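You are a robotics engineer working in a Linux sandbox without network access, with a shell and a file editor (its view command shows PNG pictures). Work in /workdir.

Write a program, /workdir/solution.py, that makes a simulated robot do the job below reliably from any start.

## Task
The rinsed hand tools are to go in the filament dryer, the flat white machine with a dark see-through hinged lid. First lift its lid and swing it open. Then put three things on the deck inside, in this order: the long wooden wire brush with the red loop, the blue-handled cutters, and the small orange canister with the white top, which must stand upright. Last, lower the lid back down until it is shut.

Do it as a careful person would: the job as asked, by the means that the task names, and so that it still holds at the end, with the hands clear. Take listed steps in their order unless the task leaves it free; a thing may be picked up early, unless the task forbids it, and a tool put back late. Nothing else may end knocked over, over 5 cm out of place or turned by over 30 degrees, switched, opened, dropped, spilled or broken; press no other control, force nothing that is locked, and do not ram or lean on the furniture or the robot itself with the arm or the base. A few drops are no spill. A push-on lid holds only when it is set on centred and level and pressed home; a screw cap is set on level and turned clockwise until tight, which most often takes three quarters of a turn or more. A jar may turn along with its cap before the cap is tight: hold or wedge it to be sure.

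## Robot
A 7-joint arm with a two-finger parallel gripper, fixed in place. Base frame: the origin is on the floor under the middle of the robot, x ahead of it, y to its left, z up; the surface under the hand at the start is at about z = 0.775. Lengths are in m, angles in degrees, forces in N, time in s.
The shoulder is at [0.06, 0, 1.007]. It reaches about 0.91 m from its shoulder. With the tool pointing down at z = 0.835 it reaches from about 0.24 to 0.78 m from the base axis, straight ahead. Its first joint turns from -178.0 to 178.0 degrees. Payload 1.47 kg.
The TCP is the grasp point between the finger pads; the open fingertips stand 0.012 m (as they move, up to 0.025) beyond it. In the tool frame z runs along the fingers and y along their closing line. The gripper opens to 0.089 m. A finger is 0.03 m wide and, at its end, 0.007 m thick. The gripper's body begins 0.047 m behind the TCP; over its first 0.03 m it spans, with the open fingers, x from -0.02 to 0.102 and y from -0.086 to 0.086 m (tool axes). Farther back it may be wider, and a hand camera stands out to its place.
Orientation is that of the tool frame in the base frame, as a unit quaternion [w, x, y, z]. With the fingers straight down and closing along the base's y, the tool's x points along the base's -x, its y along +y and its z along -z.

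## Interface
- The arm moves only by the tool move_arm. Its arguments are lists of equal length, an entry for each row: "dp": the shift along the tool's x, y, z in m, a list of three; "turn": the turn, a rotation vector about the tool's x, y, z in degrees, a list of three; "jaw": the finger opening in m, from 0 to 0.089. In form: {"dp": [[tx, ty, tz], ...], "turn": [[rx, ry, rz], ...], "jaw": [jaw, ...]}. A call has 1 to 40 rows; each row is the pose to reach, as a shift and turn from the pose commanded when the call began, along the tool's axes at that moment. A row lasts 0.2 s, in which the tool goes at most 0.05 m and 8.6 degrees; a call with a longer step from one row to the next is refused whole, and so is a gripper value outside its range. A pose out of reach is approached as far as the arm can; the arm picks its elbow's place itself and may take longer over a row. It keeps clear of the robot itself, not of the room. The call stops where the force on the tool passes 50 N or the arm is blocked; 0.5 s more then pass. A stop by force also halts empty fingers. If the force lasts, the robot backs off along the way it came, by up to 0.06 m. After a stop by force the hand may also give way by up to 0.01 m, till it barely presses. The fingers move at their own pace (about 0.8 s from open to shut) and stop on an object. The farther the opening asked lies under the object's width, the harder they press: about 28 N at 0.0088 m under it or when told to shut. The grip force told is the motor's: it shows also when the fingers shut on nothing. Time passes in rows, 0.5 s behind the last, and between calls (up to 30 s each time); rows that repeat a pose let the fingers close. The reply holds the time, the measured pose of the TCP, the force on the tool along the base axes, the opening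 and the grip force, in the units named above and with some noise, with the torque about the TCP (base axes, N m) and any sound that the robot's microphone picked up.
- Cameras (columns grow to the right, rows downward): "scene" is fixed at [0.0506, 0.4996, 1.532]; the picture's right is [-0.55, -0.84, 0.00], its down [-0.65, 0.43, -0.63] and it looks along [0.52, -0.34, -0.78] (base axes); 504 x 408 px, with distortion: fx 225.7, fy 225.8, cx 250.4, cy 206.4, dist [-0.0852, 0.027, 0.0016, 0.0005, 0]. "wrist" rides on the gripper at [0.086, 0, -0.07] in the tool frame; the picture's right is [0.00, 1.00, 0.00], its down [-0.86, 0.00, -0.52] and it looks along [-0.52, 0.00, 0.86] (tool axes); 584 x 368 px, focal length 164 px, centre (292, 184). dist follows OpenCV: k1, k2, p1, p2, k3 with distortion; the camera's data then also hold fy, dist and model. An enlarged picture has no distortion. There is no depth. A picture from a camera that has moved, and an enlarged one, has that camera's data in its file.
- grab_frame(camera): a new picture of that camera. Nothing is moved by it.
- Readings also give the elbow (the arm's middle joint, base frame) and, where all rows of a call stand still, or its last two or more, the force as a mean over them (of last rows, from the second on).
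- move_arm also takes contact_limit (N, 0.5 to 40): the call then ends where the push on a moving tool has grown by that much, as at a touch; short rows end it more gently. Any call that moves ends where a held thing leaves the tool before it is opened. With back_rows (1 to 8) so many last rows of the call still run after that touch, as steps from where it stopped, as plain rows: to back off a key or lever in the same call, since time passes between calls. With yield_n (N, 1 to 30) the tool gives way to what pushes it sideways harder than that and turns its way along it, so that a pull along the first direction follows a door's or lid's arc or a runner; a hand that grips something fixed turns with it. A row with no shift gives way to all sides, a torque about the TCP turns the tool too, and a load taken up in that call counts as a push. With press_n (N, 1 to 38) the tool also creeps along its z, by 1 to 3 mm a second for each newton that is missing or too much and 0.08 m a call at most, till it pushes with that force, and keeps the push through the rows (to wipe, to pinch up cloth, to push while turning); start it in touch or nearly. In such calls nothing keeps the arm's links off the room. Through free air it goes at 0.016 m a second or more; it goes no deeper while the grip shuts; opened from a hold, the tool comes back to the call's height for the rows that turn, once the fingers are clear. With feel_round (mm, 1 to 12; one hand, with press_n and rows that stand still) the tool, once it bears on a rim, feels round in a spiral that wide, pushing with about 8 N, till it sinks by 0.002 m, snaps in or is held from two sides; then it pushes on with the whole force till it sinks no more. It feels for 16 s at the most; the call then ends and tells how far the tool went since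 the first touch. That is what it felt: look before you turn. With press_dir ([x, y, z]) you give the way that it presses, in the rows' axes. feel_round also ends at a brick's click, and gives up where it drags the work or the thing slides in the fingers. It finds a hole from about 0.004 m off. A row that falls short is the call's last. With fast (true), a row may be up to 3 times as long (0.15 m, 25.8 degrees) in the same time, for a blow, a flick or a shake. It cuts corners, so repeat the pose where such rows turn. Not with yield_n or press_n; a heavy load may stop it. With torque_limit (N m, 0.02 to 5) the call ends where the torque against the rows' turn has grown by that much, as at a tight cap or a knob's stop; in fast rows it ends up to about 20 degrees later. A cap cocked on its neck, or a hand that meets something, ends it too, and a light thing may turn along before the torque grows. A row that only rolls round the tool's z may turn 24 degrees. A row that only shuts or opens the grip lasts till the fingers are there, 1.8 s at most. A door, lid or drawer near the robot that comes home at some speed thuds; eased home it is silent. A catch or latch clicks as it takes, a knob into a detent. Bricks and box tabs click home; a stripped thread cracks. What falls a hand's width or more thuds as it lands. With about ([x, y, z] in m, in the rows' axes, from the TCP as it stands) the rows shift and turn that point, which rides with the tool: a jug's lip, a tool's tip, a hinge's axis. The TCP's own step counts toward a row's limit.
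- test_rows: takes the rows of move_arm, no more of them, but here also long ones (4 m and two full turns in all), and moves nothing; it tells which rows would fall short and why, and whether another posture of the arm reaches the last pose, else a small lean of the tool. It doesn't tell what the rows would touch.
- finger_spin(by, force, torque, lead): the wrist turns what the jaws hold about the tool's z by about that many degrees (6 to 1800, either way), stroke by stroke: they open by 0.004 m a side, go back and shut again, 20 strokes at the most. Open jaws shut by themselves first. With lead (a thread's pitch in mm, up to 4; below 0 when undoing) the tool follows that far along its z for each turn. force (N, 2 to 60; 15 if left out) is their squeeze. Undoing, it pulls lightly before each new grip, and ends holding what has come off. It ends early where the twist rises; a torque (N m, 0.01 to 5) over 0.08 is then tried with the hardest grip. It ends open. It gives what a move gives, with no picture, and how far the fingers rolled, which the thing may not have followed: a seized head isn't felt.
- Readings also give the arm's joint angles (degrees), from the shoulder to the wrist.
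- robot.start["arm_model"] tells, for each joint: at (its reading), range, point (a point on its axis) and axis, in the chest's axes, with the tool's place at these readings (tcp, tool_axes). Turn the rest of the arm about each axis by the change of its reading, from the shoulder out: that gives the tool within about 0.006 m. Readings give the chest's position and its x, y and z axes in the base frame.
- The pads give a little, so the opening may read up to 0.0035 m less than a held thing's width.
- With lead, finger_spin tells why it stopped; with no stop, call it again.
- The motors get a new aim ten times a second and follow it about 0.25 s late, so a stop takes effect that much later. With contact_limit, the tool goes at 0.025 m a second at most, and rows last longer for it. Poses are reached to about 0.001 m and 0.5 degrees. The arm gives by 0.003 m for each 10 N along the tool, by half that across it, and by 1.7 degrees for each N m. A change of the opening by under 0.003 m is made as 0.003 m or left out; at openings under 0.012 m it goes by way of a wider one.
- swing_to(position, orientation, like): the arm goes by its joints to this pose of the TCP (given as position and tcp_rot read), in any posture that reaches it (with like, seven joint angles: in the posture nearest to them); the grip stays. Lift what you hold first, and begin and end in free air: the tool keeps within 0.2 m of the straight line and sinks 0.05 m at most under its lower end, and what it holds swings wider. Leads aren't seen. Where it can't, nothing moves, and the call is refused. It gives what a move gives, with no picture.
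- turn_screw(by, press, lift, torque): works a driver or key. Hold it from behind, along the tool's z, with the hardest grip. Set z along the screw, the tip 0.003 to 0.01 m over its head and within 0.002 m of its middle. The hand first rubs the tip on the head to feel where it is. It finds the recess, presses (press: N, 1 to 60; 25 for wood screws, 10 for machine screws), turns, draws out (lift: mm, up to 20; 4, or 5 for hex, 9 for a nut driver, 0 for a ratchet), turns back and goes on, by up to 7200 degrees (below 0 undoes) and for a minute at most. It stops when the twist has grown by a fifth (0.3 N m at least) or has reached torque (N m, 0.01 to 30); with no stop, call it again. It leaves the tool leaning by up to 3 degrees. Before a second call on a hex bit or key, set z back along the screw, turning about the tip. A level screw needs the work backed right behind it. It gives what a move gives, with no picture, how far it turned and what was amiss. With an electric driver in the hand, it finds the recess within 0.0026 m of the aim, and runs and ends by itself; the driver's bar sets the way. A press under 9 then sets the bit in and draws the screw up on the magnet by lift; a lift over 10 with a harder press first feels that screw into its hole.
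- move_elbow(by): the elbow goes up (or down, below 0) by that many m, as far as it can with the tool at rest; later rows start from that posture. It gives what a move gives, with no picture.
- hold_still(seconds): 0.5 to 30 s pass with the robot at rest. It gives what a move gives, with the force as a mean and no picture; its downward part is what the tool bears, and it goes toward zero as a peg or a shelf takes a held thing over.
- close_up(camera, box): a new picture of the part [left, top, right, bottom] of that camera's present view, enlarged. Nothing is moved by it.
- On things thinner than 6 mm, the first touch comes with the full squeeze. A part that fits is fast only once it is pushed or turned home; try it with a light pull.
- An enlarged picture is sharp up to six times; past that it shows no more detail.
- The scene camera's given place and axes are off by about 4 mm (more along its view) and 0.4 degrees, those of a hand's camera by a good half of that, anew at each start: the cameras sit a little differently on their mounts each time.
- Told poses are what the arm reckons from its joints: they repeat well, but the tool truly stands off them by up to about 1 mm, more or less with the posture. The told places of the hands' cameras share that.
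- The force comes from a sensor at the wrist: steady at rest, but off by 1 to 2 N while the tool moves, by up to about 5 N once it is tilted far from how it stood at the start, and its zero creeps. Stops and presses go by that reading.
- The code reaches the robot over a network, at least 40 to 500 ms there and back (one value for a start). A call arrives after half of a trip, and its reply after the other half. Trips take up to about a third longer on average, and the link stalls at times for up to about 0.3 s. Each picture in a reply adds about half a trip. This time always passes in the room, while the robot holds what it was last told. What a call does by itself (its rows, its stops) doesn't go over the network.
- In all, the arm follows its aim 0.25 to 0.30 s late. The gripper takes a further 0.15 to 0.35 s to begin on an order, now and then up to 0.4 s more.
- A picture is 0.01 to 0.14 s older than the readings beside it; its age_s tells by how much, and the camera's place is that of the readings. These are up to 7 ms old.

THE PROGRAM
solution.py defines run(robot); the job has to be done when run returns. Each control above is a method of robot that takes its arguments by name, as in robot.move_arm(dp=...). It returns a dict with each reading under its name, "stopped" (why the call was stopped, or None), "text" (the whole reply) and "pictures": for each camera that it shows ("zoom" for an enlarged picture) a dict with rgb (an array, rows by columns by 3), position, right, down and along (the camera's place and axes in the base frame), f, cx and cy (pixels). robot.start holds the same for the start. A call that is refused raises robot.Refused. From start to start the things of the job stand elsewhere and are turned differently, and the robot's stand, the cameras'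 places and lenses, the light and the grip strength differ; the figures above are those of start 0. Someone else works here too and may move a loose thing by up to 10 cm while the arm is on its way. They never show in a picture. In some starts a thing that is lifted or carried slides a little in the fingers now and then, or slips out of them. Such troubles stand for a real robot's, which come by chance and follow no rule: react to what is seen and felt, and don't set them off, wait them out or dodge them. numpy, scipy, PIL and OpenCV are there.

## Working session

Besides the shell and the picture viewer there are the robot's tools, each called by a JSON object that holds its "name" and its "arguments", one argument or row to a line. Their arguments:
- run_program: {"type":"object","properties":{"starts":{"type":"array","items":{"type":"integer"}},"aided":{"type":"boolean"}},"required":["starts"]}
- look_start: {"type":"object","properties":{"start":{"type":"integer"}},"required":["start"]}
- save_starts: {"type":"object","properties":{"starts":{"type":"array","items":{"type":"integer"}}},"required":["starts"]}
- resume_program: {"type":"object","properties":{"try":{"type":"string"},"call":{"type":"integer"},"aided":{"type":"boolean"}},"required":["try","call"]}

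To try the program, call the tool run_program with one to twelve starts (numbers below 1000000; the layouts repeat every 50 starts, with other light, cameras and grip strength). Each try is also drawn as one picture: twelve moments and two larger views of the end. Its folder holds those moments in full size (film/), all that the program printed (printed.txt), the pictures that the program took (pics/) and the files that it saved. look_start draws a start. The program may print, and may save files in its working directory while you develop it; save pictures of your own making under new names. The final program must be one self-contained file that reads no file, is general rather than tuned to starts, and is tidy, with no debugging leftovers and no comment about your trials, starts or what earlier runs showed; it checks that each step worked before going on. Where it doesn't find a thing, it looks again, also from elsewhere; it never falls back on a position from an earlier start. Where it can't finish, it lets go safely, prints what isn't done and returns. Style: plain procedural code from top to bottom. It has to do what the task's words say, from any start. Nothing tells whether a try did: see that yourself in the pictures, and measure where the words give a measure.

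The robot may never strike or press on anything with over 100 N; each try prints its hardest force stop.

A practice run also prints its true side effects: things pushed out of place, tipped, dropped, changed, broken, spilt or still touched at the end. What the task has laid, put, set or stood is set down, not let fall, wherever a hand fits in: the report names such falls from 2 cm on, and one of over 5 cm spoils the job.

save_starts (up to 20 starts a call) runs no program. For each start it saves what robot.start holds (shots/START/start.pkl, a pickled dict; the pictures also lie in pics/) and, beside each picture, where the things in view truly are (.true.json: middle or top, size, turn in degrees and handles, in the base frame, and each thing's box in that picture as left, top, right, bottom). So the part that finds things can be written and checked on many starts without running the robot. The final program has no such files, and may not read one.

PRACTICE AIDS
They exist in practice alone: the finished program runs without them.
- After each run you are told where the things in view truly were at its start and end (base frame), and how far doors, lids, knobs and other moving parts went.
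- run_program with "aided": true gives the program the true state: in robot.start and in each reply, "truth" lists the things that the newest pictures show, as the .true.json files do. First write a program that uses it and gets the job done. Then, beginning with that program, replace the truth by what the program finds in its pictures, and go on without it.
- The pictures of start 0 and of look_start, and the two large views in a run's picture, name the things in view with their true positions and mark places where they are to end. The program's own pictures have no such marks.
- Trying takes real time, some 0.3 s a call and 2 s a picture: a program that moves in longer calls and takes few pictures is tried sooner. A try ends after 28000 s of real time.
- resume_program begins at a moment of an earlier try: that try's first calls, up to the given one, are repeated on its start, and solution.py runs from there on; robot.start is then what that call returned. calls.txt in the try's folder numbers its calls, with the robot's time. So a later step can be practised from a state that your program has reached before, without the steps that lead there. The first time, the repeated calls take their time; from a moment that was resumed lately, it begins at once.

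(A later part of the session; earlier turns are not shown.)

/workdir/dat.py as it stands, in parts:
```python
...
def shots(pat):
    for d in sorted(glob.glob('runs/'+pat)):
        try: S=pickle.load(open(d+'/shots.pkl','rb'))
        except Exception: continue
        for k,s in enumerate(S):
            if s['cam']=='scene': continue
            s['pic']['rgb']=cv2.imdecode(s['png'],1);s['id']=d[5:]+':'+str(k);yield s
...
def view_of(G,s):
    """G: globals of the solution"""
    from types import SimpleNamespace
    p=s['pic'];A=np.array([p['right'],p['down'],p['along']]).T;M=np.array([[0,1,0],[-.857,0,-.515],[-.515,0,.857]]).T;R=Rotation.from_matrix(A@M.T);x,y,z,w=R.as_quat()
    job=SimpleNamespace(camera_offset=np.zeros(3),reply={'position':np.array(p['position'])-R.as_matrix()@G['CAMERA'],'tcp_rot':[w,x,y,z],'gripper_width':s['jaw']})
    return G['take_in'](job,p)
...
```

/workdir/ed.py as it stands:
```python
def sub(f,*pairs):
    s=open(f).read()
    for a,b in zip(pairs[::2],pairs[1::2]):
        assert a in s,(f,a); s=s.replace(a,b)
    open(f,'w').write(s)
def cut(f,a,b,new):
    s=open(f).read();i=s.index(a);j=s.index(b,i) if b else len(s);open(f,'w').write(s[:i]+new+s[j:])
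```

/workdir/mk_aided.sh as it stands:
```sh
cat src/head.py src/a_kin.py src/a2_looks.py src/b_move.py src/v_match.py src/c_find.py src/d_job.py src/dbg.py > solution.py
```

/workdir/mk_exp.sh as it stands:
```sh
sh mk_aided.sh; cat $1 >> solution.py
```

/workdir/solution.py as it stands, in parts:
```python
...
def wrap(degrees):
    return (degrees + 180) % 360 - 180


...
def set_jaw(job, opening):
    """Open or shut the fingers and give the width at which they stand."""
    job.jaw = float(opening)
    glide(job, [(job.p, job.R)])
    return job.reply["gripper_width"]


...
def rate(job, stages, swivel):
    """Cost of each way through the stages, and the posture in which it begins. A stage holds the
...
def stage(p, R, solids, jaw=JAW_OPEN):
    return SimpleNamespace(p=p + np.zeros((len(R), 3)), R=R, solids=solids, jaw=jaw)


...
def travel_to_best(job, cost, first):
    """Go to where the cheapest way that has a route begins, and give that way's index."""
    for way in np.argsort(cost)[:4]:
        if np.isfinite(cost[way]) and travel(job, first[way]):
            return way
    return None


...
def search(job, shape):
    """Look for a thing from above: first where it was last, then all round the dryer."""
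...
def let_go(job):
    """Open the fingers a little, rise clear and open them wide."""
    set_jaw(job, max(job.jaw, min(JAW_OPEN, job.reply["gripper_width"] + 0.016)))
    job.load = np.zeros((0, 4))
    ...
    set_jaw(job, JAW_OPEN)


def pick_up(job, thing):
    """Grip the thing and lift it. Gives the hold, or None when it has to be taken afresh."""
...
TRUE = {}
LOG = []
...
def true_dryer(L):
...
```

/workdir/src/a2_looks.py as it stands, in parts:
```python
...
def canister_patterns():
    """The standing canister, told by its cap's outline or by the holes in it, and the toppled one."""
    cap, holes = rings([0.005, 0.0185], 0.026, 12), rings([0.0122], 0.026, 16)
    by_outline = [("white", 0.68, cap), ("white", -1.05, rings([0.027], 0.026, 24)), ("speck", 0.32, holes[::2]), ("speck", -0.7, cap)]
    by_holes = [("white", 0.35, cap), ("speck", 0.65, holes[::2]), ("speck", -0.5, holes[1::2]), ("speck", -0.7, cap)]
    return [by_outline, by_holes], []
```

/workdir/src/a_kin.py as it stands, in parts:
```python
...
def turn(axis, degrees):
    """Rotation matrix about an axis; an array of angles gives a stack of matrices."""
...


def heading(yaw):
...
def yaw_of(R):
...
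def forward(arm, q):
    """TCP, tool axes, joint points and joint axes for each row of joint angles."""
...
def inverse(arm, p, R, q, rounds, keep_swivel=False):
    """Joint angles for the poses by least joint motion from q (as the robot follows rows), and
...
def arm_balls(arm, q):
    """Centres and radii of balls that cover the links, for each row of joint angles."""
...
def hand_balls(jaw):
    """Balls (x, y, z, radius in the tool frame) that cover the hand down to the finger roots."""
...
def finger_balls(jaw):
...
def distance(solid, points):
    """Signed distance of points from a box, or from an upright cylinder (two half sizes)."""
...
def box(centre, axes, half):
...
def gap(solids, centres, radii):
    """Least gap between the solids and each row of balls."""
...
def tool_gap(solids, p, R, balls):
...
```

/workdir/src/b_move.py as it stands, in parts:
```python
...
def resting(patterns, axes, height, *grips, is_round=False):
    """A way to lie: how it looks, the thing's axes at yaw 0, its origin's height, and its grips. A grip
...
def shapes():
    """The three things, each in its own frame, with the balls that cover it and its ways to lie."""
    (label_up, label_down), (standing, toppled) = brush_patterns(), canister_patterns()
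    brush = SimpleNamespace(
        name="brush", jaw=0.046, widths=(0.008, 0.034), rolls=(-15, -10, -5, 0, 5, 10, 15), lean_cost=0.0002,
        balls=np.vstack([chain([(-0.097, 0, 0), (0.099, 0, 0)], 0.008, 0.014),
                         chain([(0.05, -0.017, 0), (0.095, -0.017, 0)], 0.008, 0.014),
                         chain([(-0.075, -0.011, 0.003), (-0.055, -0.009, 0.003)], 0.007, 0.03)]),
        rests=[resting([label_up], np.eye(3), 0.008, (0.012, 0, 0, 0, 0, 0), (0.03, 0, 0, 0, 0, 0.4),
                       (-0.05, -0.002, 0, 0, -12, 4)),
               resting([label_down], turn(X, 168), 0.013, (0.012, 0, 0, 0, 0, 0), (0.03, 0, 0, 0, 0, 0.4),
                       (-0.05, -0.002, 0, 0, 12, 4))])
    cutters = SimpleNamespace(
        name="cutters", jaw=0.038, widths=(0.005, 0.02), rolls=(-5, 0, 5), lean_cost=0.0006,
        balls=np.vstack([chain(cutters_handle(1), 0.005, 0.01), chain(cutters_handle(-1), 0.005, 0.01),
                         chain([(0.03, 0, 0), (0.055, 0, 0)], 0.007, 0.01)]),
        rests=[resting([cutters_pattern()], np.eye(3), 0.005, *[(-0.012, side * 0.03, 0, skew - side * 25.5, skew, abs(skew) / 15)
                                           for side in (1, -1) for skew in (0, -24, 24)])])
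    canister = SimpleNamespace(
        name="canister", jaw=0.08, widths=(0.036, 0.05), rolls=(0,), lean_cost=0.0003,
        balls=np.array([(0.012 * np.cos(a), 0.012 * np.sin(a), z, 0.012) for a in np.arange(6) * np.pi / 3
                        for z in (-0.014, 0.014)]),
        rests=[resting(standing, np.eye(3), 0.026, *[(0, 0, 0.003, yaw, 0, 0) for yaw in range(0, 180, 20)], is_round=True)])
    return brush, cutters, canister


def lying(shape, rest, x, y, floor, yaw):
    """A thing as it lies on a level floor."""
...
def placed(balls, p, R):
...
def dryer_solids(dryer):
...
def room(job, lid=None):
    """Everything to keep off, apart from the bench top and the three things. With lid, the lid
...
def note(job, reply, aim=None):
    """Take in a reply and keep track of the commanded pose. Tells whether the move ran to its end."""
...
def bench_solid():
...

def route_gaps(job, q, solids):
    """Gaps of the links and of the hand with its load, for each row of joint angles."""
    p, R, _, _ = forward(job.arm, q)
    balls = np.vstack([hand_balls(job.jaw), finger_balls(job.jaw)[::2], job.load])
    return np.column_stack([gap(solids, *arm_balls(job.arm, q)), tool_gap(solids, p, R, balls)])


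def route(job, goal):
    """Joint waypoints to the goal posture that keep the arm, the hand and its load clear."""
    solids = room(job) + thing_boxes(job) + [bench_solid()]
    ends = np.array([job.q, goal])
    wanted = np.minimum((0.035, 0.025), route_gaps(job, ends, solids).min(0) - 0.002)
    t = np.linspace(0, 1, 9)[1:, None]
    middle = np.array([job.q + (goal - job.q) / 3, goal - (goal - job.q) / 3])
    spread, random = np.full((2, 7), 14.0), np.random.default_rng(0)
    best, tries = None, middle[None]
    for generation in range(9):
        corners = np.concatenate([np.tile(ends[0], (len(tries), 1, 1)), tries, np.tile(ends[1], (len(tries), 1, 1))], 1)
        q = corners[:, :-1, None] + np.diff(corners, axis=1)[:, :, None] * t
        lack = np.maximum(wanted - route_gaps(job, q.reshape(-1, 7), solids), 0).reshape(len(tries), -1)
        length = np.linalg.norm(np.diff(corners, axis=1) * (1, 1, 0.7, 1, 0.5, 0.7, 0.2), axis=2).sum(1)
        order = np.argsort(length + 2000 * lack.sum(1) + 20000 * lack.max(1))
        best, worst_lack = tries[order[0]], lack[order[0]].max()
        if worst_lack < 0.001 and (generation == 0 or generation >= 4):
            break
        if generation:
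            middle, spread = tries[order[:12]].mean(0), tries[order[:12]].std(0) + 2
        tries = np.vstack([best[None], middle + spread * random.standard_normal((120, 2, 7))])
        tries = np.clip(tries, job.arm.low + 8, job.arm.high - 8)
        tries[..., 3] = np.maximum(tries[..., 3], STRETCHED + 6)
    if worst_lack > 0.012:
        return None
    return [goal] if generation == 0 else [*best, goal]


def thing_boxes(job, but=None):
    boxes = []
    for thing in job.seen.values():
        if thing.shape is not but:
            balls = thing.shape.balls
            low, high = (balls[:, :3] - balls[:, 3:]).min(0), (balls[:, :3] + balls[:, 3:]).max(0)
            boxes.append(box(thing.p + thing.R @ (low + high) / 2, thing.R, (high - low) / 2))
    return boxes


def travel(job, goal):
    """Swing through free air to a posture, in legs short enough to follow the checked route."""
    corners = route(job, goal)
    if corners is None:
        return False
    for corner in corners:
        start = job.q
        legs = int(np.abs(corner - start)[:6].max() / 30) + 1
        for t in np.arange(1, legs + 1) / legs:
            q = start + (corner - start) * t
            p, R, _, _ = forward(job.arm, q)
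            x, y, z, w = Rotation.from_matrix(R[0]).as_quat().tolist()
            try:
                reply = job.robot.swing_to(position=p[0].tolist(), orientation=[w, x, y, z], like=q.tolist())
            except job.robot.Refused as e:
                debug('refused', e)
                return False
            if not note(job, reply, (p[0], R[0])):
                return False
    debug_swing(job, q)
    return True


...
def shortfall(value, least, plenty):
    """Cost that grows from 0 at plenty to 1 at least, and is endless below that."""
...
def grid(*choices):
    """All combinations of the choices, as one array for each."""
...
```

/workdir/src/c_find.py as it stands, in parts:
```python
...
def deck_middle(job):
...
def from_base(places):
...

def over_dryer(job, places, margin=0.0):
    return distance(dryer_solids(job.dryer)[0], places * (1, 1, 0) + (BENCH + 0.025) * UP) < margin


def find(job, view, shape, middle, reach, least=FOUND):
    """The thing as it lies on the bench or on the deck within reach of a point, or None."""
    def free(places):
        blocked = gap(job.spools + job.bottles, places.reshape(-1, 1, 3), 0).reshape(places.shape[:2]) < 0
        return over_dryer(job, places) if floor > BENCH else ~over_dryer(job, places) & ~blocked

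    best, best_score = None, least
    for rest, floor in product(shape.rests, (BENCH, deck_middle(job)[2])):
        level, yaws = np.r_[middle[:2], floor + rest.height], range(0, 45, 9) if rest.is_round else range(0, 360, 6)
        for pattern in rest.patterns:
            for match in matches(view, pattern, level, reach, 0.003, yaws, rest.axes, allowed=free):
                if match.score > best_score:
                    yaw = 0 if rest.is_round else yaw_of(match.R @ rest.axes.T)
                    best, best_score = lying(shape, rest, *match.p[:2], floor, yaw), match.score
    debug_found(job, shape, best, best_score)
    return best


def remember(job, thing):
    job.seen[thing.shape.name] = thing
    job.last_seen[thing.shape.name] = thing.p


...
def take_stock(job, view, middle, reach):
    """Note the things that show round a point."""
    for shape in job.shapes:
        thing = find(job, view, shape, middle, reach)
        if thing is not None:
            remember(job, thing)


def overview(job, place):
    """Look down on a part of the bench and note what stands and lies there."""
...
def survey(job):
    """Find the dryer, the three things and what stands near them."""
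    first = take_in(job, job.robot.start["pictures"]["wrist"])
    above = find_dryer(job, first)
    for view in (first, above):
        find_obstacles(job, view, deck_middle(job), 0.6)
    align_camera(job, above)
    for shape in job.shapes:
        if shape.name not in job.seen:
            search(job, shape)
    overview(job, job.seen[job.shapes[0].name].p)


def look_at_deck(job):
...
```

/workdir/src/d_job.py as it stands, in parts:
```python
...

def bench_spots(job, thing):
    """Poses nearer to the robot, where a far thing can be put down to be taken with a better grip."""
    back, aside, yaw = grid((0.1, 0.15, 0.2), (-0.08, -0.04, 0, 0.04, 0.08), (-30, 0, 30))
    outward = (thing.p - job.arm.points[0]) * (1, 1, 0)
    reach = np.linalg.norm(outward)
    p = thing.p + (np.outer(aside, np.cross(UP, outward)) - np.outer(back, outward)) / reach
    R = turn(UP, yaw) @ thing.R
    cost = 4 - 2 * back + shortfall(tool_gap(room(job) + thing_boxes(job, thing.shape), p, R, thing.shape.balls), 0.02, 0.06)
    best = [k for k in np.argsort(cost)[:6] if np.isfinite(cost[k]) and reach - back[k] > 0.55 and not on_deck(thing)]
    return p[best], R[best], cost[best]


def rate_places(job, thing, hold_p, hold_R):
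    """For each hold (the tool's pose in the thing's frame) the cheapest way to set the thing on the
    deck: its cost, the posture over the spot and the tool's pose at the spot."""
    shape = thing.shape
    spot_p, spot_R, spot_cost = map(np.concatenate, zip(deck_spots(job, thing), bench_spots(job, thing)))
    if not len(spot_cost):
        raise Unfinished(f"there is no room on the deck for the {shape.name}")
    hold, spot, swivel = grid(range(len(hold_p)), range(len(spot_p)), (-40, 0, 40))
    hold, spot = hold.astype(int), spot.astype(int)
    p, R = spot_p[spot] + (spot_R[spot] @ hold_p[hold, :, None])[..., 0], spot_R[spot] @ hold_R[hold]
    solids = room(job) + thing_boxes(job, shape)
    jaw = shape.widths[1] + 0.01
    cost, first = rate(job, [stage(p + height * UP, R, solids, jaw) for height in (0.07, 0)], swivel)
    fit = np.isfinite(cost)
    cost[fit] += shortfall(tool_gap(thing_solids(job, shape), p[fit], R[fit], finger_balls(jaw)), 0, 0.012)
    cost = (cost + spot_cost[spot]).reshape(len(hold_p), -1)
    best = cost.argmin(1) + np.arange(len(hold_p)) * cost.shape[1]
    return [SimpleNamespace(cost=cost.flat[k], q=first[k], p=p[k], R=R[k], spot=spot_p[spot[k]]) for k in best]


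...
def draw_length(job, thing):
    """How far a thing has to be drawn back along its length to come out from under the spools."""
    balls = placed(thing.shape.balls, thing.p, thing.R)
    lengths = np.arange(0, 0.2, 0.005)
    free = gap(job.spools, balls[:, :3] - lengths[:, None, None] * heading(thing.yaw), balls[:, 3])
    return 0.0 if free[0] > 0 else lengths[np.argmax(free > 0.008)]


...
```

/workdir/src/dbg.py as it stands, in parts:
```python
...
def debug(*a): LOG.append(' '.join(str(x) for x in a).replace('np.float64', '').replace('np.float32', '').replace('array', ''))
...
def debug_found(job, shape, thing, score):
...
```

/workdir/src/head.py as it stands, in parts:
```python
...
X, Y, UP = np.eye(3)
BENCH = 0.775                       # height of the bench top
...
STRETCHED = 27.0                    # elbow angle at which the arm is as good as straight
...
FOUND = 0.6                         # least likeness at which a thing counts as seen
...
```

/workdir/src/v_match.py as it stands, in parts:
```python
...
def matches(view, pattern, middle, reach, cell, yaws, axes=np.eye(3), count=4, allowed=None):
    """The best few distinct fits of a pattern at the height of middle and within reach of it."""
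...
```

View /workdir/v/a.png

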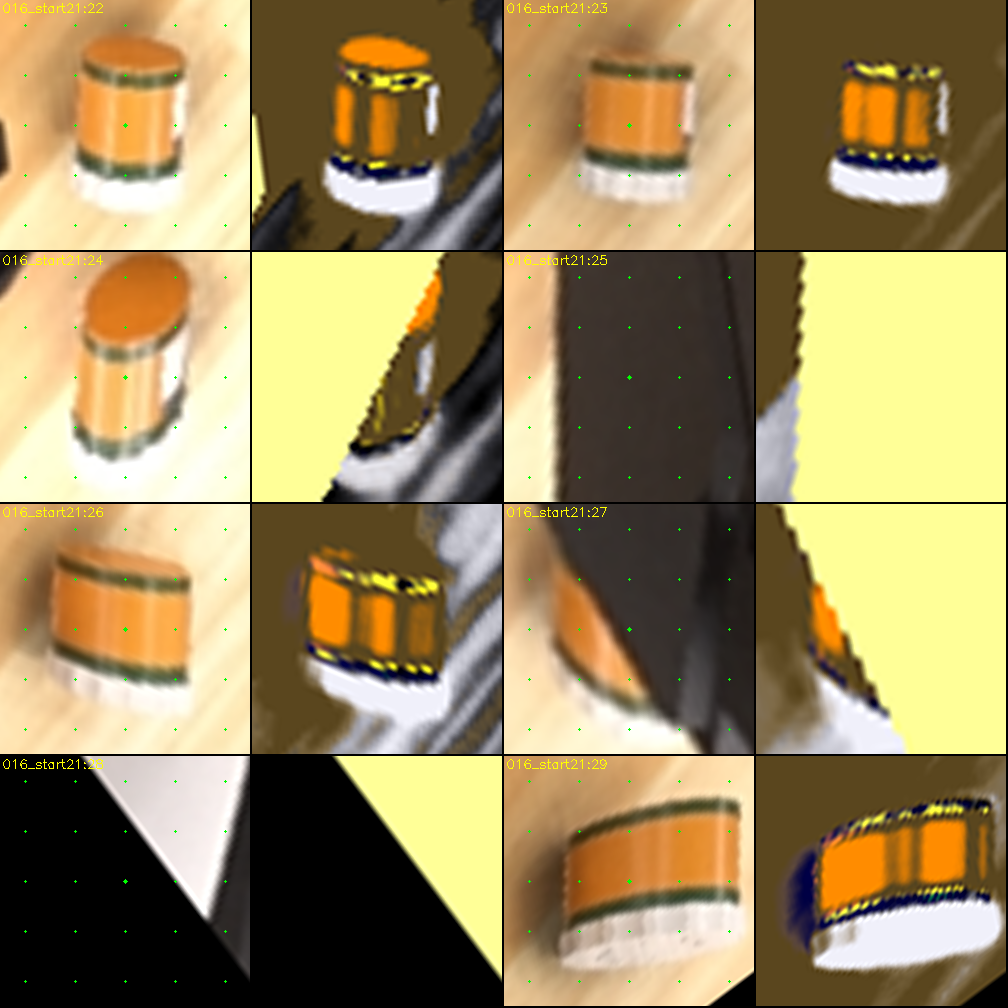

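```bash
cd /workdir && python3 - <<'E'
from ed import *
sub('src/a2_looks.py','''    return [by_outline, by_holes], []''','''    def arcs(*heights):
        return np.array([-0.0215 * heading(angle) + z * UP for z in heights for angle in range(-50, 51, 20)])

    body = arcs(-0.013, -0.004, 0.005)
    toppled = [("speck", 0.5, arcs(-0.022, 0.013)), ("speck", -0.3, body), ("orange", 0.3, body), ("wood", 0.2, body),
               ("white", 0.25, arcs(0.0215)), ("white", -0.2, arcs(-0.022, 0.013))]
    return [by_outline, by_holes], [toppled]''')
f='src/b_move.py'
sub(f,'''range(0, 180, 20)], is_round=True)])''','''range(0, 180, 20)], is_round=True),
               resting(toppled, turn(Y, 90), 0.022, (0, 0, 0, 0, 0, 0))])''')
cut(f,'def route_gaps','def thing_boxes','''def route_gaps(job, q, solids):
    """For each row of joint angles, the gap of the links, that of the hand with its load, and how
    far the load is from hanging over the dryer's controls."""
    p, R, _, _ = forward(job.arm, q)
    balls = np.vstack([hand_balls(job.jaw), finger_balls(job.jaw)[::2], job.load])
    controls = [box(panel.centre, panel.axes, panel.half + UP) for panel in dryer_solids(job.dryer)[1:]] if len(job.load) else []
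    return np.column_stack([gap(solids, *arm_balls(job.arm, q)), tool_gap(solids, p, R, balls), tool_gap(controls, p, R, job.load)])


def levelled(job, q, goal):
    """Postures near q that carry the load as level as at the goal, and no higher than at either end."""
    p, R, _, _ = forward(job.arm, np.vstack([job.q, goal, q.reshape(-1, 7)]))
    p[2:, 2] = np.minimum(p[2:, 2], p[:2, 2].max())
    righted = Rotation.from_rotvec(np.cross(R[2:] @ R[1, 2], UP)).as_matrix() @ R[2:]
    return inverse(job.arm, p[2:], righted, q.reshape(-1, 7), 4)[0].reshape(q.shape)


def route(job, goal, low):
    """Joint waypoints to the goal posture that keep the arm, the hand and its load clear, or None."""
    solids = room(job) + thing_boxes(job) + [bench_solid()]
    ends = np.array([job.q, goal])
    wanted = np.minimum((0.035, 0.025, 0.015), route_gaps(job, ends, solids).min(0) - 0.002)
    t = np.linspace(0, 1, 9)[1:, None]
    middle = np.array([job.q + (goal - job.q) / 3, goal - (goal - job.q) / 3])
    spread, random = np.full((2, 7), 14.0), np.random.default_rng(0)
    tries = middle[None]
    for generation in range(9):
        tries = np.clip(levelled(job, tries, goal) if low else tries, job.arm.low + 4, job.arm.high - 4)
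        tries[..., 3] = np.maximum(tries[..., 3], STRETCHED + 4)
        corners = np.concatenate([np.tile(ends[0], (len(tries), 1, 1)), tries, np.tile(ends[1], (len(tries), 1, 1))], 1)
        q = corners[:, :-1, None] + np.diff(corners, axis=1)[:, :, None] * t
        lack = np.maximum(wanted - route_gaps(job, q.reshape(-1, 7), solids), 0).reshape(len(tries), -1)
        length = np.linalg.norm(np.diff(corners, axis=1) * (1, 1, 0.7, 1, 0.5, 0.7, 0.2), axis=2).sum(1)
        order = np.argsort(length + 2000 * lack.sum(1) + 20000 * lack.max(1))
        best, worst_lack = tries[order[0]], lack[order[0]].max()
        if worst_lack < 0.001 and (generation == 0 or generation >= 4):
            break
        if generation:
            middle, spread = tries[order[:12]].mean(0), tries[order[:12]].std(0) + 2
        tries = np.vstack([best[None], middle + spread * random.standard_normal((120, 2, 7))])
    if worst_lack > 0.012:
        return route(job, goal, False) if low else None
    return [*best, goal] if generation or low else [goal]


''')
sub(f,'corners = route(job, goal)','corners = route(job, goal, low=len(job.load) > 0)',"""            if not note(job, reply, (p[0], R[0])):
                return False
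""","""            if len(job.load): debug('   via', p[0], np.round(q), reply['clock'])
            if not note(job, reply, (p[0], R[0])):
                return False
""")
f='src/c_find.py'
cut(f,'def find(job','def remember','''def find(job, view, shape, middle, reach, least=FOUND):
    """The thing as it lies on the bench or on the deck within reach of a point, or None."""
    def in_obstacle(points):
        return gap(job.spools + job.bottles, points.reshape(-1, 1, 3), 0).reshape(points.shape[:-1]) < 0

    def free(places):
        return over_dryer(job, places) if floor > BENCH else ~over_dryer(job, places) & ~in_obstacle(places)

    best, best_score = None, least
    for rest, floor in product(shape.rests, (BENCH, deck_middle(job)[2])):
        level, yaws = np.r_[middle[:2], floor + rest.height], range(0, 45, 9) if rest.is_round else range(0, 360, 6)
        for pattern in rest.patterns:
            for match in matches(view, pattern, level, reach, 0.003, yaws, rest.axes, allowed=free):
                if match.score > best_score and in_obstacle(placed(shape.balls, match.p, match.R)[:, :3]).mean() < 0.45:
                    yaw = 0 if rest.is_round else yaw_of(match.R @ rest.axes.T)
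                    best, best_score = lying(shape, rest, *match.p[:2], floor, yaw), match.score
    debug_found(job, shape, best, best_score)
    return best


''')
sub(f,'''    """Note the things that show round a point."""
    for shape in job.shapes:
        thing = find(job, view, shape, middle, reach)
''','''    """Note the things that show round a point; those seen before are looked for near where they lay."""
    for shape in job.shapes:
        known = job.seen.get(shape.name)
        thing = find(job, view, shape, *((known.p, 0.13) if known else (middle, reach)))
''','''    overview(job, job.seen[job.shapes[0].name].p)
''','''    overview(job, job.seen[job.shapes[0].name].p)
    job.bench_points = np.array([thing.p for thing in job.seen.values()] + [deck_middle(job)])
''')
f='src/d_job.py'
cut(f,'def bench_spots','def rate_places','''def bench_spots(job, thing):
    """Poses within easy reach, between where the things lay at first, in which a thing can be put
    down to be taken with a better grip. A toppled one is laid with its top towards the robot."""
    first, second, part, yaw = grid(range(3), range(4), (0.25, 0.5, 0.75), range(0, 360, 30))
    p = job.bench_points[first.astype(int)] * part[:, None] + job.bench_points[second.astype(int)] * (1 - part[:, None])
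    p[:, 2] = BENCH + thing.rest.height
    R = turn(UP, yaw) @ thing.rest.axes
    outward = p * (1, 1, 0) / from_base(p)[:, None]
    cost = 5 + 5 * np.abs(from_base(p) - 0.55) + (R[..., 2] * outward).sum(1)
    cost += shortfall(tool_gap(room(job) + thing_boxes(job, thing.shape), p, R, thing.shape.balls), 0.02, 0.07)
    best = [k for k in np.argsort(cost)[:36] if np.isfinite(cost[k])]
    return p[best], R[best], cost[best]


''')
sub(f,'free > 0.008','free > 0.02')
E
sh mk_aided.sh; cat tv.py
```

```text
"""vision against the truth on saved shots: tv.py pattern [tags]"""
import sys,time
exec(open('solution.py').read());from dat import *
for s in shots(sys.argv[1]):
    if len(sys.argv)>2 and not any(s['tag'].startswith(t) for t in sys.argv[2].split(',')): continue
    if not s['all']: continue
    t0=time.time();LOG.clear();TRUE.clear();TRUE.update(s['all']);L=s['all']['filament dryer lid'];d=true_dryer(L)
    job=SimpleNamespace(dryer=d,spools=[],bottles=[],shapes=shapes(),seen={},last_seen={});v=view_of(globals(),s);tag=s['tag']
    if tag in('dryer','end','view_shut_dryer'):
        m=matches(v,dryer_patterns()[0],deck_middle(job)+(.02,.01,0),.07,.004,range(0,360,4),count=2);set_dryer(job,m[0].p,m[0].R);debug(m[0].score)
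    if tag in('deck','look_at_deck'):
        set_dryer(job,refine(v,dryer_patterns()[1],deck_middle(job)+(.002,-.002,0),d.R,(.003,.003,0,0,0,1)).p,d.R);take_stock(job,v,deck_middle(job),.24)
    if tag in('strip','search'):
        c=d.p+d.R@(.23,.32,0);find_obstacles(job,v,c,.4);take_stock(job,v,c,.32)
    if tag.startswith('sight'):
        sh=[x for x in job.shapes if x.name==tag[6:]][0];find(job,v,sh,np.array(TRUE[NAMES[sh.name]]['centre']),.13)
    if tag in('held','glance_at_deck'):
        for sh in job.shapes:
            t=TRUE[NAMES[sh.name]]
            if .82<t['centre'][2]<.87: find(job,v,sh,np.array(t['centre']),.13)
    import re
    print(s['id'][4:],tag,f'{time.time()-t0:.1f}s',' '.join(re.sub(r' at \[.*?\] yaw \S+| \| true.*?\]| tilt [0-9]\b','',l).strip() for l in LOG))
```

```bash
cd /workdir && cat > x3.py <<'E'

plain_lay_next = lay_next
def lay_next(job):
    if job.laid == 2 and not hasattr(job, 'stunt'):
        hold = pick_up(job, job.seen.get('canister') or search(job, job.shapes[2]))
        if hold is None: return
        job.stunt = 1
        rng = np.random.default_rng(int(1e6 * abs(job.robot.start['pictures']['scene']['position'][0])))
        deck = rng.random() < .25
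        at = job.dryer.p + job.dryer.R @ ((.1, .04, .06) if deck else (rng.uniform(.15, .48), rng.uniform(.2, .33), .0))
        want = rng.uniform(0, 360)
        yaw, sign, up, sw = grid(range(0, 360, 15), (-1, 1), (0, .02, .04), (-60, -30, 0, 30))
        Rt = turn(UP, yaw) @ turn(hold.R[0][:, 1], 70 * sign)
        p, R = at + up[:, None] * UP + Rt @ hold.p[0], Rt @ hold.R[0]
        cost, first = rate(job, [stage(p, R, room(job) + thing_boxes(job))], sw)
        cost += 20 * up + np.abs(wrap(np.degrees(np.arctan2(Rt[:, 1, 2], Rt[:, 0, 2])) - want)) / 20
        debug('stunt', deck, travel_to_best(job, cost, first))
        set_jaw(job, .075); job.load = np.zeros((0, 4)); job.robot.hold_still(seconds=2); let_go(job)
        job.last_seen['canister'] = job.p
        return
    plain_lay_next(job)
E
sh mk_exp.sh x3.py; python3 - <<'E'
exec(open('solution.py').read());from dat import *
for s in list(shots('016_start21'))[22:]:
    TRUE.update(s['all']);job=SimpleNamespace(dryer=true_dryer(TRUE['filament dryer lid']),spools=[],bottles=[]);LOG.clear()
    find(job,view_of(globals(),s),shapes()[2],np.array([.713,.548,0]),.3,.2);print(s['id'],LOG)
E
```

```text
016_start21:22 ['   canister 0.96 rest 1 at [ 0.5036  0.0807 -0.03  ] yaw -10 | true [ 0.5058  0.0757 -0.03  ] tilt 88 ERR 5mm -10deg']
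016_start21:23 ['   canister 0.98 rest 1 at [ 0.5031  0.0778 -0.03  ] yaw -11 | true [ 0.5058  0.0757 -0.03  ] tilt 88 ERR 3mm -11deg']
016_start21:24 ['   canister 0.54 rest 1 at [ 0.5049  0.0853 -0.03  ] yaw -8 | true [ 0.5058  0.0757 -0.03  ] tilt 88 ERR 10mm -8deg']
016_start21:25 ['   canister 0.77 rest 1 at [ 0.3141 -0.0013 -0.03  ] yaw -136 | true [ 0.5058  0.0757 -0.03  ] tilt 88 ERR 207mm -136deg']
016_start21:26 ['   canister 0.99 rest 1 at [ 0.4946  0.0727 -0.03  ] yaw -15 | true [ 0.5058  0.0757 -0.03  ] tilt 88 ERR 12mm -15deg']
016_start21:27 ['   canister 0.70 rest 1 at [ 0.302  -0.0114 -0.03  ] yaw -147 | true [ 0.5058  0.0757 -0.03  ] tilt 88 ERR 222mm -147deg']
016_start21:28 ['   canister 0.39 rest 1 at [ 0.5125  0.4119 -0.03  ] yaw -128 | true [ 0.5058  0.0757 -0.03  ] tilt 88 ERR 336mm -128deg']
016_start21:29 ['   canister 1.04 rest 1 at [ 0.5017  0.0719 -0.03  ] yaw 2 | true [ 0.5058  0.0757 -0.03  ] tilt 88 ERR 6mm 2deg']
```

```bash
cd /workdir && python3 - <<'E'
from ed import *
f='src/c_find.py'
sub(f,'''def over_dryer(job, places, margin=0.0):
    return distance(dryer_solids(job.dryer)[0], places * (1, 1, 0) + (BENCH + 0.025) * UP) < margin
''','''def over_dryer(job, places, margin=0.0):
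    low = places * (1, 1, 0) + (BENCH + 0.025) * UP
    return np.minimum(*[distance(solid, low) for solid in dryer_solids(job.dryer)]) < margin
''')
sub('src/a2_looks.py','''("speck", -0.3, body), ("orange", 0.3, body), ("wood", 0.2, body),
               ("white", 0.25, arcs(0.0215)), ("white", -0.2, arcs(-0.022, 0.013))]''','''("speck", -0.3, body), ("dark", -0.5, body), ("orange", 0.25, body),
               ("wood", 0.15, body), ("white", 0.25, arcs(0.0215)), ("white", -0.2, arcs(-0.022, 0.013))]''')
E
sh mk_exp.sh x3.py
```

```text
(no output)
```

{"name": "run_program", "arguments": {
  "starts": [28,29,33,34,35,36,37,38],
  "aided": true
}}

```text
start 28: the program ran to its end; ended at 305 s after 147 calls; force stops 0; side effects: none; picture: runs/017_start28/film.png
truly, at the start (base frame, m): filament dryer lid middle [0.42, -0.54, 0.888], turned to -0.0 degrees (shut 0.0, open 100.0); brass brush middle [0.623, -0.056, 0.788], turned 0.0 degrees; flush cutters middle [0.738, -0.249, 0.78], turned 9.0 degrees; spent desiccant canister middle [0.456, -0.215, 0.801], turned -73.0 degrees; filament dryer plug middle [0.24, -0.44, 0.83], turned -6.0 degrees; isopropyl bottle cap middle [0.293, -0.138, 0.928], turned 91.0 degrees
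truly, at the end (base frame, m): filament dryer lid middle [0.42, -0.54, 0.888], turned to -0.0 degrees (shut 0.0, open 100.0); filament dryer middle [0.435, -0.54, 0.808], turned 90.0 degrees; filament dryer heat dial middle [0.573, -0.575, 0.824], turned to 0.0 degrees (shut 0.0, open 120.0); filament dryer plug middle [0.24, -0.44, 0.83], turned -6.0 degrees; filament dryer power switch middle [0.58, -0.634, 0.822], turned to -0.0 degrees (shut 0.0, open 44.0); filament dryer cord middle [0.24, -0.587, 0.79]; untrimmed phone stand middle [0.67, -0.62, 0.815], turned 90.0 degrees; isopropyl bottle cap middle [0.293, -0.138, 0.928], turned 91.0 degrees
truly, parts that move: filament dryer lid turns from 0 (shut) to 100 (open) degrees: -0 at the start, -0 to 89.5 on the way, -0 at the end; flush cutters handle turns from 0 (shut) to 19 (open) degrees: -0 at the start, -0 to -0 on the way, -0 at the end; spool winder crank turns from 0 (shut) to 360 (open) degrees: -0 at the start, -0 to -0 on the way, -0 at the end; filament dryer start button slides from 0 (shut) to 4 (open) mm: -0 at the start, -0 to -0 on the way, -0 at the end; filament dryer heat dial turns from 0 (shut) to 120 (open) degrees: 0 at the start, 0 to 0 on the way, 0 at the end; filament dryer power switch turns from 0 (shut) to 44 (open) degrees: -0 at the start, -0 to -0 on the way, -0 at the end; winder take up turntable turns from 0 (shut) to 360 (open) degrees: -0 at the start, -0 to -0 on the way, -0 at the end
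Done: the three things are in the dryer and its lid is shut.

start 29: the program ran to its end; ended at 231 s after 130 calls; force stops 0; side effects: none; picture: runs/017_start29/film.png
truly, at the start (base frame, m): filament dryer lid middle [0.466, 0.268, 0.888], turned to -0.0 degrees (shut 0.0, open 100.0); brass brush middle [0.269, 0.755, 0.788], turned 45.0 degrees; flush cutters middle [0.302, 0.567, 0.78], turned 85.0 degrees; spent desiccant canister middle [0.47, 0.72, 0.801], turned -68.0 degrees; isopropyl bottle cap middle [0.093, 0.463, 0.928], turned 136.0 degrees; isopropyl bottle middle [0.093, 0.463, 0.854], turned 136.0 degrees
truly, at the end (base frame, m): filament dryer lid middle [0.334, 0.136, 0.971], turned to 88.1 degrees (shut 0.0, open 100.0); brass brush middle [0.46, 0.272, 0.84], turned -179.0 degrees; filament dryer deck top [0.464, 0.266, 0.829], turned 135.0 degrees; flush cutters middle [0.535, 0.31, 0.832], turned 17.0 degrees; spent desiccant canister middle [0.47, 0.72, 0.801], turned -68.0 degrees; filament dryer heat dial middle [0.601, 0.352, 0.823], turned to 0.0 degrees (shut 0.0, open 120.0); filament dryer power switch middle [0.647, 0.316, 0.821], turned to -0.0 degrees (shut 0.0, open 44.0); flush cutters handle middle [0.491, 0.278, 0.834], turned to -0.0 degrees (shut 0.0, open 19.0); filament dryer start button middle [0.503, 0.444, 0.819], slid to -0.0 (shut 0.0, open 0.004); filament dryer middle [0.478, 0.28, 0.81], turned 135.0 degrees; untrimmed phone stand middle [0.7, 0.389, 0.815], turned 135.0 degrees; purple filament spool middle [0.806, 0.233, 0.808], turned 45.0 degrees; empty spool middle [0.625, 0.011, 0.836], turned 55.0 degrees; spool winder crank middle [0.836, 0.058, 0.894], turned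 to -0.0 degrees (shut 0.0, open 360.0); filament dryer cord middle [0.373, 0.108, 0.793]; winder take up turntable middle [0.625, 0.011, 0.8], turned to -0.0 degrees (shut 0.0, open 360.0)
truly, parts that move: filament dryer lid turns from 0 (shut) to 100 (open) degrees: -0 at the start, -0 to 89.2 on the way, 88.1 at the end; filament dryer heat dial turns from 0 (shut) to 120 (open) degrees: 0 at the start, 0 to 0 on the way, 0 at the end; winder take up turntable turns from 0 (shut) to 360 (open) degrees: -0 at the start, -0 to -0 on the way, -0 at the end; spool winder crank turns from 0 (shut) to 360 (open) degrees: -0 at the start, -0 to -0 on the way, -0 at the end; filament dryer power switch turns from 0 (shut) to 44 (open) degrees: -0 at the start, -0 to -0 on the way, -0 at the end; filament dryer start button slides from 0 (shut) to 4 (open) mm: -0 at the start, -0 to -0 on the way, -0 at the end; flush cutters handle turns from 0 (shut) to 19 (open) degrees: -0 at the start, -0 to -0 on the way, -0 at the end; winder supply turntable turns from 0 (shut) to 360 (open) degrees: 0 at the start, 0 to 0 on the way, 0 at the end
Not done: the canister is not on the deck

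start 33: the program ran to its end; ended at 408 s after 199 calls; force stops 0; side effects: none; picture: runs/017_start33/film.png
truly, at the start (base frame, m): filament dryer lid middle [0.42, -0.24, 0.888], turned to -0.0 degrees (shut 0.0, open 100.0); brass brush middle [0.623, 0.244, 0.788], turned 0.0 degrees; flush cutters middle [0.778, 0.041, 0.78], turned 9.0 degrees; spent desiccant canister middle [0.452, 0.107, 0.801], turned -74.0 degrees; isopropyl bottle cap middle [0.293, 0.162, 0.928], turned 91.0 degrees
truly, at the end (base frame, m): filament dryer lid middle [0.42, -0.24, 0.888], turned to -0.0 degrees (shut 0.0, open 100.0); filament dryer middle [0.435, -0.24, 0.808], turned 90.0 degrees; filament dryer heat dial middle [0.573, -0.275, 0.824], turned to 0.0 degrees (shut 0.0, open 120.0); filament dryer power switch middle [0.58, -0.334, 0.822], turned to -0.0 degrees (shut 0.0, open 44.0); filament dryer plug middle [0.24, -0.14, 0.83], turned -6.0 degrees; untrimmed phone stand middle [0.67, -0.32, 0.815], turned 90.0 degrees; filament dryer cord middle [0.24, -0.287, 0.79]; empty spool middle [0.35, -0.534, 0.836], turned 10.0 degrees
truly, parts that move: filament dryer lid turns from 0 (shut) to 100 (open) degrees: -0 at the start, -0 to 89.2 on the way, -0 at the end; filament dryer heat dial turns from 0 (shut) to 120 (open) degrees: 0 at the start, 0 to 0 on the way, 0 at the end; winder take up turntable turns from 0 (shut) to 360 (open) degrees: -0 at the start, -0 to -0 on the way, -0 at the end; spool winder crank turns from 0 (shut) to 360 (open) degrees: -0 at the start, -0 to -0 on the way, -0 at the end; filament dryer power switch turns from 0 (shut) to 44 (open) degrees: -0 at the start, -0 to -0 on the way,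 -0 at the end; flush cutters handle turns from 0 (shut) to 19 (open) degrees: -0 at the start, -0 to -0 on the way, -0 at the end; filament dryer start button slides from 0 (shut) to 4 (open) mm: -0 at the start, -0 to -0 on the way, -0 at the end
Done: the three things are in the dryer and its lid is shut.

start 34: the program ran to its end; ended at 322 s after 162 calls; force stops 0; side effects: none; picture: runs/017_start34/film.png
truly, at the start (base frame, m): filament dryer lid middle [0.502, 0.233, 0.888], turned to -0.0 degrees (shut 0.0, open 100.0); brass brush middle [0.304, 0.719, 0.788], turned 45.0 degrees; flush cutters middle [0.551, 0.597, 0.78], turned 154.0 degrees; spent desiccant canister middle [0.32, 0.514, 0.801], turned 58.0 degrees
truly, at the end (base frame, m): filament dryer lid middle [0.502, 0.233, 0.888], turned to -0.0 degrees (shut 0.0, open 100.0); filament dryer middle [0.512, 0.243, 0.808], turned 135.0 degrees; filament dryer heat dial middle [0.635, 0.316, 0.824], turned to 0.0 degrees (shut 0.0, open 120.0); filament dryer power switch middle [0.682, 0.28, 0.822], turned to -0.0 degrees (shut 0.0, open 44.0); filament dryer plug middle [0.304, 0.177, 0.83], turned 39.0 degrees; untrimmed phone stand middle [0.735, 0.353, 0.815], turned 135.0 degrees; filament dryer cord middle [0.408, 0.073, 0.79]; isopropyl bottle cap middle [0.128, 0.428, 0.928], turned 136.0 degrees
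truly, parts that move: filament dryer lid turns from 0 (shut) to 100 (open) degrees: -0 at the start, -0 to 89.3 on the way, -0 at the end; winder take up turntable turns from 0 (shut) to 360 (open) degrees: -0 at the start, -0 to -0 on the way, -0 at the end; spool winder crank turns from 0 (shut) to 360 (open) degrees: -0 at the start, -0 to -0 on the way, -0 at the end; filament dryer heat dial turns from 0 (shut) to 120 (open) degrees: 0 at the start, 0 to 0 on the way, 0 at the end; filament dryer power switch turns from 0 (shut) to 44 (open) degrees: -0 at the start, -0 to -0 on the way, -0 at the end; flush cutters handle turns from 0 (shut) to 19 (open) degrees: -0 at the start, -0 to -0 on the way, -0 at the end; filament dryer start button slides from 0 (shut) to 4 (open) mm: -0 at the start, -0 to -0 on the way, -0 at the end
Done: the three things are in the dryer and its lid is shut.

start 35: the program ran to its end; ended at 273 s after 141 calls; force stops 0; side effects: spent desiccant canister was let fall 3 cm into its place; picture: runs/017_start35/film.png
truly, at the start (base frame, m): filament dryer lid middle [0.431, 0.304, 0.888], turned to -0.0 degrees (shut 0.0, open 100.0); brass brush middle [0.233, 0.79, 0.788], turned 45.0 degrees; flush cutters middle [0.281, 0.49, 0.78], turned -88.0 degrees; spent desiccant canister middle [0.361, 0.601, 0.801], turned -178.0 degrees; isopropyl bottle cap middle [0.057, 0.498, 0.928], turned 136.0 degrees
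truly, at the end (base frame, m): filament dryer lid middle [0.3, 0.174, 0.972], turned to 86.9 degrees (shut 0.0, open 100.0); brass brush middle [0.426, 0.3, 0.84], turned -180.0 degrees; filament dryer deck top [0.429, 0.302, 0.829], turned 135.0 degrees; flush cutters middle [0.466, 0.281, 0.834], turned 149.0 degrees; spent desiccant canister middle [0.372, 0.624, 0.801], turned 69.0 degrees; filament dryer heat dial middle [0.565, 0.388, 0.823], turned to 0.0 degrees (shut 0.0, open 120.0); filament dryer power switch middle [0.612, 0.351, 0.821], turned to -0.0 degrees (shut 0.0, open 44.0); flush cutters handle middle [0.519, 0.269, 0.833], turned to -0.0 degrees (shut 0.0, open 19.0); filament dryer start button middle [0.468, 0.479, 0.819], slid to -0.0 (shut 0.0, open 0.004); filament dryer middle [0.442, 0.315, 0.81], turned 135.0 degrees; untrimmed phone stand middle [0.665, 0.424, 0.815], turned 135.0 degrees; purple filament spool middle [0.771, 0.269, 0.808], turned 45.0 degrees; empty spool middle [0.59, 0.047, 0.836], turned 55.0 degrees; spool winder crank middle [0.801, 0.094, 0.894], turned to -0.0 degrees (shut 0.0, open 360.0); filament dryer cord middle [0.337, 0.144, 0.792]; winder take up turntable middle [0.59, 0.047, 0.8], turned to -0.0 degrees (shut 0.0, open 360.0)
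truly, parts that move: filament dryer lid turns from 0 (shut) to 100 (open) degrees: -0 at the start, -0 to 89 on the way, 86.9 at the end; filament dryer heat dial turns from 0 (shut) to 120 (open) degrees: 0 at the start, 0 to 0 on the way, 0 at the end; winder take up turntable turns from 0 (shut) to 360 (open) degrees: -0 at the start, -0 to -0 on the way, -0 at the end; spool winder crank turns from 0 (shut) to 360 (open) degrees: -0 at the start, -0 to -0 on the way, -0 at the end; filament dryer power switch turns from 0 (shut) to 44 (open) degrees: -0 at the start, -0 to -0 on the way, -0 at the end; flush cutters handle turns from 0 (shut) to 19 (open) degrees: -0 at the start, -0 to -0 on the way, -0 at the end; filament dryer start button slides from 0 (shut) to 4 (open) mm: -0 at the start, -0 to -0 on the way, -0 at the end
Not done: the canister is not on the deck

start 36: the program ran to its end; ended at 331 s after 151 calls; force stops 0; side effects: none; picture: runs/017_start36/film.png
truly, at the start (base frame, m): filament dryer lid middle [0.502, 0.304, 0.888], turned to -0.0 degrees (shut 0.0, open 100.0); brass brush middle [0.304, 0.79, 0.788], turned 45.0 degrees; flush cutters middle [0.572, 0.628, 0.78], turned -107.0 degrees; spent desiccant canister middle [0.407, 0.514, 0.801], turned -25.0 degrees; isopropyl bottle cap middle [0.128, 0.498, 0.928], turned 136.0 degrees; isopropyl bottle middle [0.128, 0.498, 0.854], turned 136.0 degrees
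truly, at the end (base frame, m): filament dryer lid middle [0.502, 0.303, 0.888], turned to -0.0 degrees (shut 0.0, open 100.0); filament dryer middle [0.512, 0.314, 0.808], turned 135.0 degrees; filament dryer heat dial middle [0.635, 0.387, 0.824], turned to 0.0 degrees (shut 0.0, open 120.0); filament dryer plug middle [0.304, 0.247, 0.83], turned 39.0 degrees; filament dryer power switch middle [0.682, 0.35, 0.822], turned to -0.0 degrees (shut 0.0, open 44.0); filament dryer cord middle [0.408, 0.143, 0.79]; isopropyl bottle cap middle [0.128, 0.498, 0.928], turned 136.0 degrees; untrimmed phone stand middle [0.735, 0.424, 0.815], turned 135.0 degrees
truly, parts that move: filament dryer lid turns from 0 (shut) to 100 (open) degrees: -0 at the start, -0 to 89.3 on the way, -0 at the end; filament dryer heat dial turns from 0 (shut) to 120 (open) degrees: 0 at the start, 0 to 0 on the way, 0 at the end; filament dryer power switch turns from 0 (shut) to 44 (open) degrees: -0 at the start, -0 to -0 on the way, -0 at the end; winder take up turntable turns from 0 (shut) to 360 (open) degrees: -0 at the start, -0 to -0 on the way, -0 at the end; spool winder crank turns from 0 (shut) to 360 (open) degrees: -0 at the start, -0 to -0 on the way, -0 at the end; flush cutters handle turns from 0 (shut) to 19 (open) degrees: -0 at the start, -0 to -0 on the way, -0 at the end; filament dryer start button slides from 0 (shut) to 4 (open) mm: -0 at the start, -0 to -0 on the way, -0 at the end; winder supply turntable turns from 0 (shut) to 360 (open) degrees: 0 at the start, 0 to 0 on the way, 0 at the end
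Done: the three things are in the dryer and its lid is shut.

start 37: the program ran to its end; ended at 243 s after 117 calls; force stops 0; side effects: none; picture: runs/017_start37/film.png
truly, at the start (base frame, m): filament dryer lid middle [0.42, -0.24, 0.888], turned to -0.0 degrees (shut 0.0, open 100.0); brass brush middle [0.623, 0.244, 0.788], turned 0.0 degrees; flush cutters middle [0.438, 0.07, 0.78], turned 42.0 degrees; spent desiccant canister middle [0.748, 0.099, 0.801], turned -117.0 degrees; isopropyl bottle cap middle [0.293, 0.162, 0.928], turned 91.0 degrees; isopropyl bottle middle [0.293, 0.162, 0.854], turned 91.0 degrees
truly, at the end (base frame, m): filament dryer lid middle [0.237, -0.239, 0.972], turned to 85.8 degrees (shut 0.0, open 100.0); brass brush middle [0.418, -0.242, 0.839], turned -44.0 degrees; filament dryer deck top [0.416, -0.24, 0.829], turned 90.0 degrees; flush cutters middle [0.497, -0.27, 0.832], turned -29.0 degrees; spent desiccant canister middle [0.748, 0.099, 0.801], turned -117.0 degrees; filament dryer heat dial middle [0.574, -0.276, 0.823], turned to 0.0 degrees (shut 0.0, open 120.0); filament dryer power switch middle [0.581, -0.334, 0.821], turned to -0.0 degrees (shut 0.0, open 44.0); flush cutters handle middle [0.444, -0.261, 0.833], turned to -0.0 degrees (shut 0.0, open 19.0); filament dryer start button middle [0.57, -0.142, 0.819], slid to -0.0 (shut 0.0, open 0.004); untrimmed phone stand middle [0.67, -0.32, 0.815], turned 90.0 degrees; filament dryer middle [0.435, -0.24, 0.81], turned 90.0 degrees; purple filament spool middle [0.635, -0.505, 0.808], turned 0.0 degrees; empty spool middle [0.35, -0.534, 0.836], turned 10.0 degrees; filament dryer plug middle [0.24, -0.14, 0.83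], turned -6.0 degrees; spool winder crank middle [0.533, -0.65, 0.894], turned to -0.0 degrees (shut 0.0, open 360.0); filament dryer cord middle [0.24, -0.287, 0.792]
truly, parts that move: filament dryer lid turns from 0 (shut) to 100 (open) degrees: -0 at the start, -0 to 89.2 on the way, 85.8 at the end; flush cutters handle turns from 0 (shut) to 19 (open) degrees: -0 at the start, -0 to -0 on the way, -0 at the end; winder take up turntable turns from 0 (shut) to 360 (open) degrees: -0 at the start, -0 to -0 on the way, -0 at the end; spool winder crank turns from 0 (shut) to 360 (open) degrees: -0 at the start, -0 to -0 on the way, -0 at the end; filament dryer heat dial turns from 0 (shut) to 120 (open) degrees: 0 at the start, 0 to 0 on the way, 0 at the end; filament dryer power switch turns from 0 (shut) to 44 (open) degrees: -0 at the start, -0 to -0 on the way, -0 at the end; filament dryer start button slides from 0 (shut) to 4 (open) mm: -0 at the start, -0 to -0 on the way, -0 at the end
Not done: the canister is not on the deck

start 38: the program ran to its end; ended at 340 s after 163 calls; force stops 0; side effects: none; picture: runs/017_start38/film.png
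truly, at the start (base frame, m): filament dryer lid middle [0.502, 0.233, 0.888], turned to -0.0 degrees (shut 0.0, open 100.0); brass brush middle [0.304, 0.719, 0.788], turned 45.0 degrees; flush cutters middle [0.531, 0.595, 0.78], turned -53.0 degrees; spent desiccant canister middle [0.278, 0.507, 0.801], turned -141.0 degrees; isopropyl bottle cap middle [0.128, 0.428, 0.928], turned 136.0 degrees; isopropyl bottle middle [0.128, 0.428, 0.854], turned 136.0 degrees; filament dryer plug middle [0.304, 0.177, 0.83], turned 39.0 degrees
truly, at the end (base frame, m): filament dryer lid middle [0.502, 0.233, 0.888], turned to -0.0 degrees (shut 0.0, open 100.0); filament dryer middle [0.512, 0.243, 0.808], turned 135.0 degrees; filament dryer heat dial middle [0.635, 0.316, 0.824], turned to 0.0 degrees (shut 0.0, open 120.0); filament dryer power switch middle [0.682, 0.28, 0.822], turned to -0.0 degrees (shut 0.0, open 44.0); filament dryer plug middle [0.304, 0.177, 0.83], turned 39.0 degrees; untrimmed phone stand middle [0.735, 0.353, 0.815], turned 135.0 degrees; filament dryer cord middle [0.408, 0.073, 0.79]; isopropyl bottle cap middle [0.128, 0.428, 0.928], turned 136.0 degrees
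truly, parts that move: filament dryer lid turns from 0 (shut) to 100 (open) degrees: -0 at the start, -0 to 89.3 on the way, -0 at the end; filament dryer heat dial turns from 0 (shut) to 120 (open) degrees: 0 at the start, 0 to 0 on the way, 0 at the end; spool winder crank turns from 0 (shut) to 360 (open) degrees: -0 at the start, -0 to -0 on the way, -0 at the end; filament dryer power switch turns from 0 (shut) to 44 (open) degrees: -0 at the start, -0 to -0 on the way, -0 at the end; winder take up turntable turns from 0 (shut) to 360 (open) degrees: -0 at the start, -0 to -0 on the way, -0 at the end; flush cutters handle turns from 0 (shut) to 19 (open) degrees: -0 at the start, -0 to -0 on the way, -0 at the end; filament dryer start button slides from 0 (shut) to 4 (open) mm: -0 at the start, -0 to -0 on the way, -0 at the end
Done: the three things are in the dryer and its lid is shut.
```

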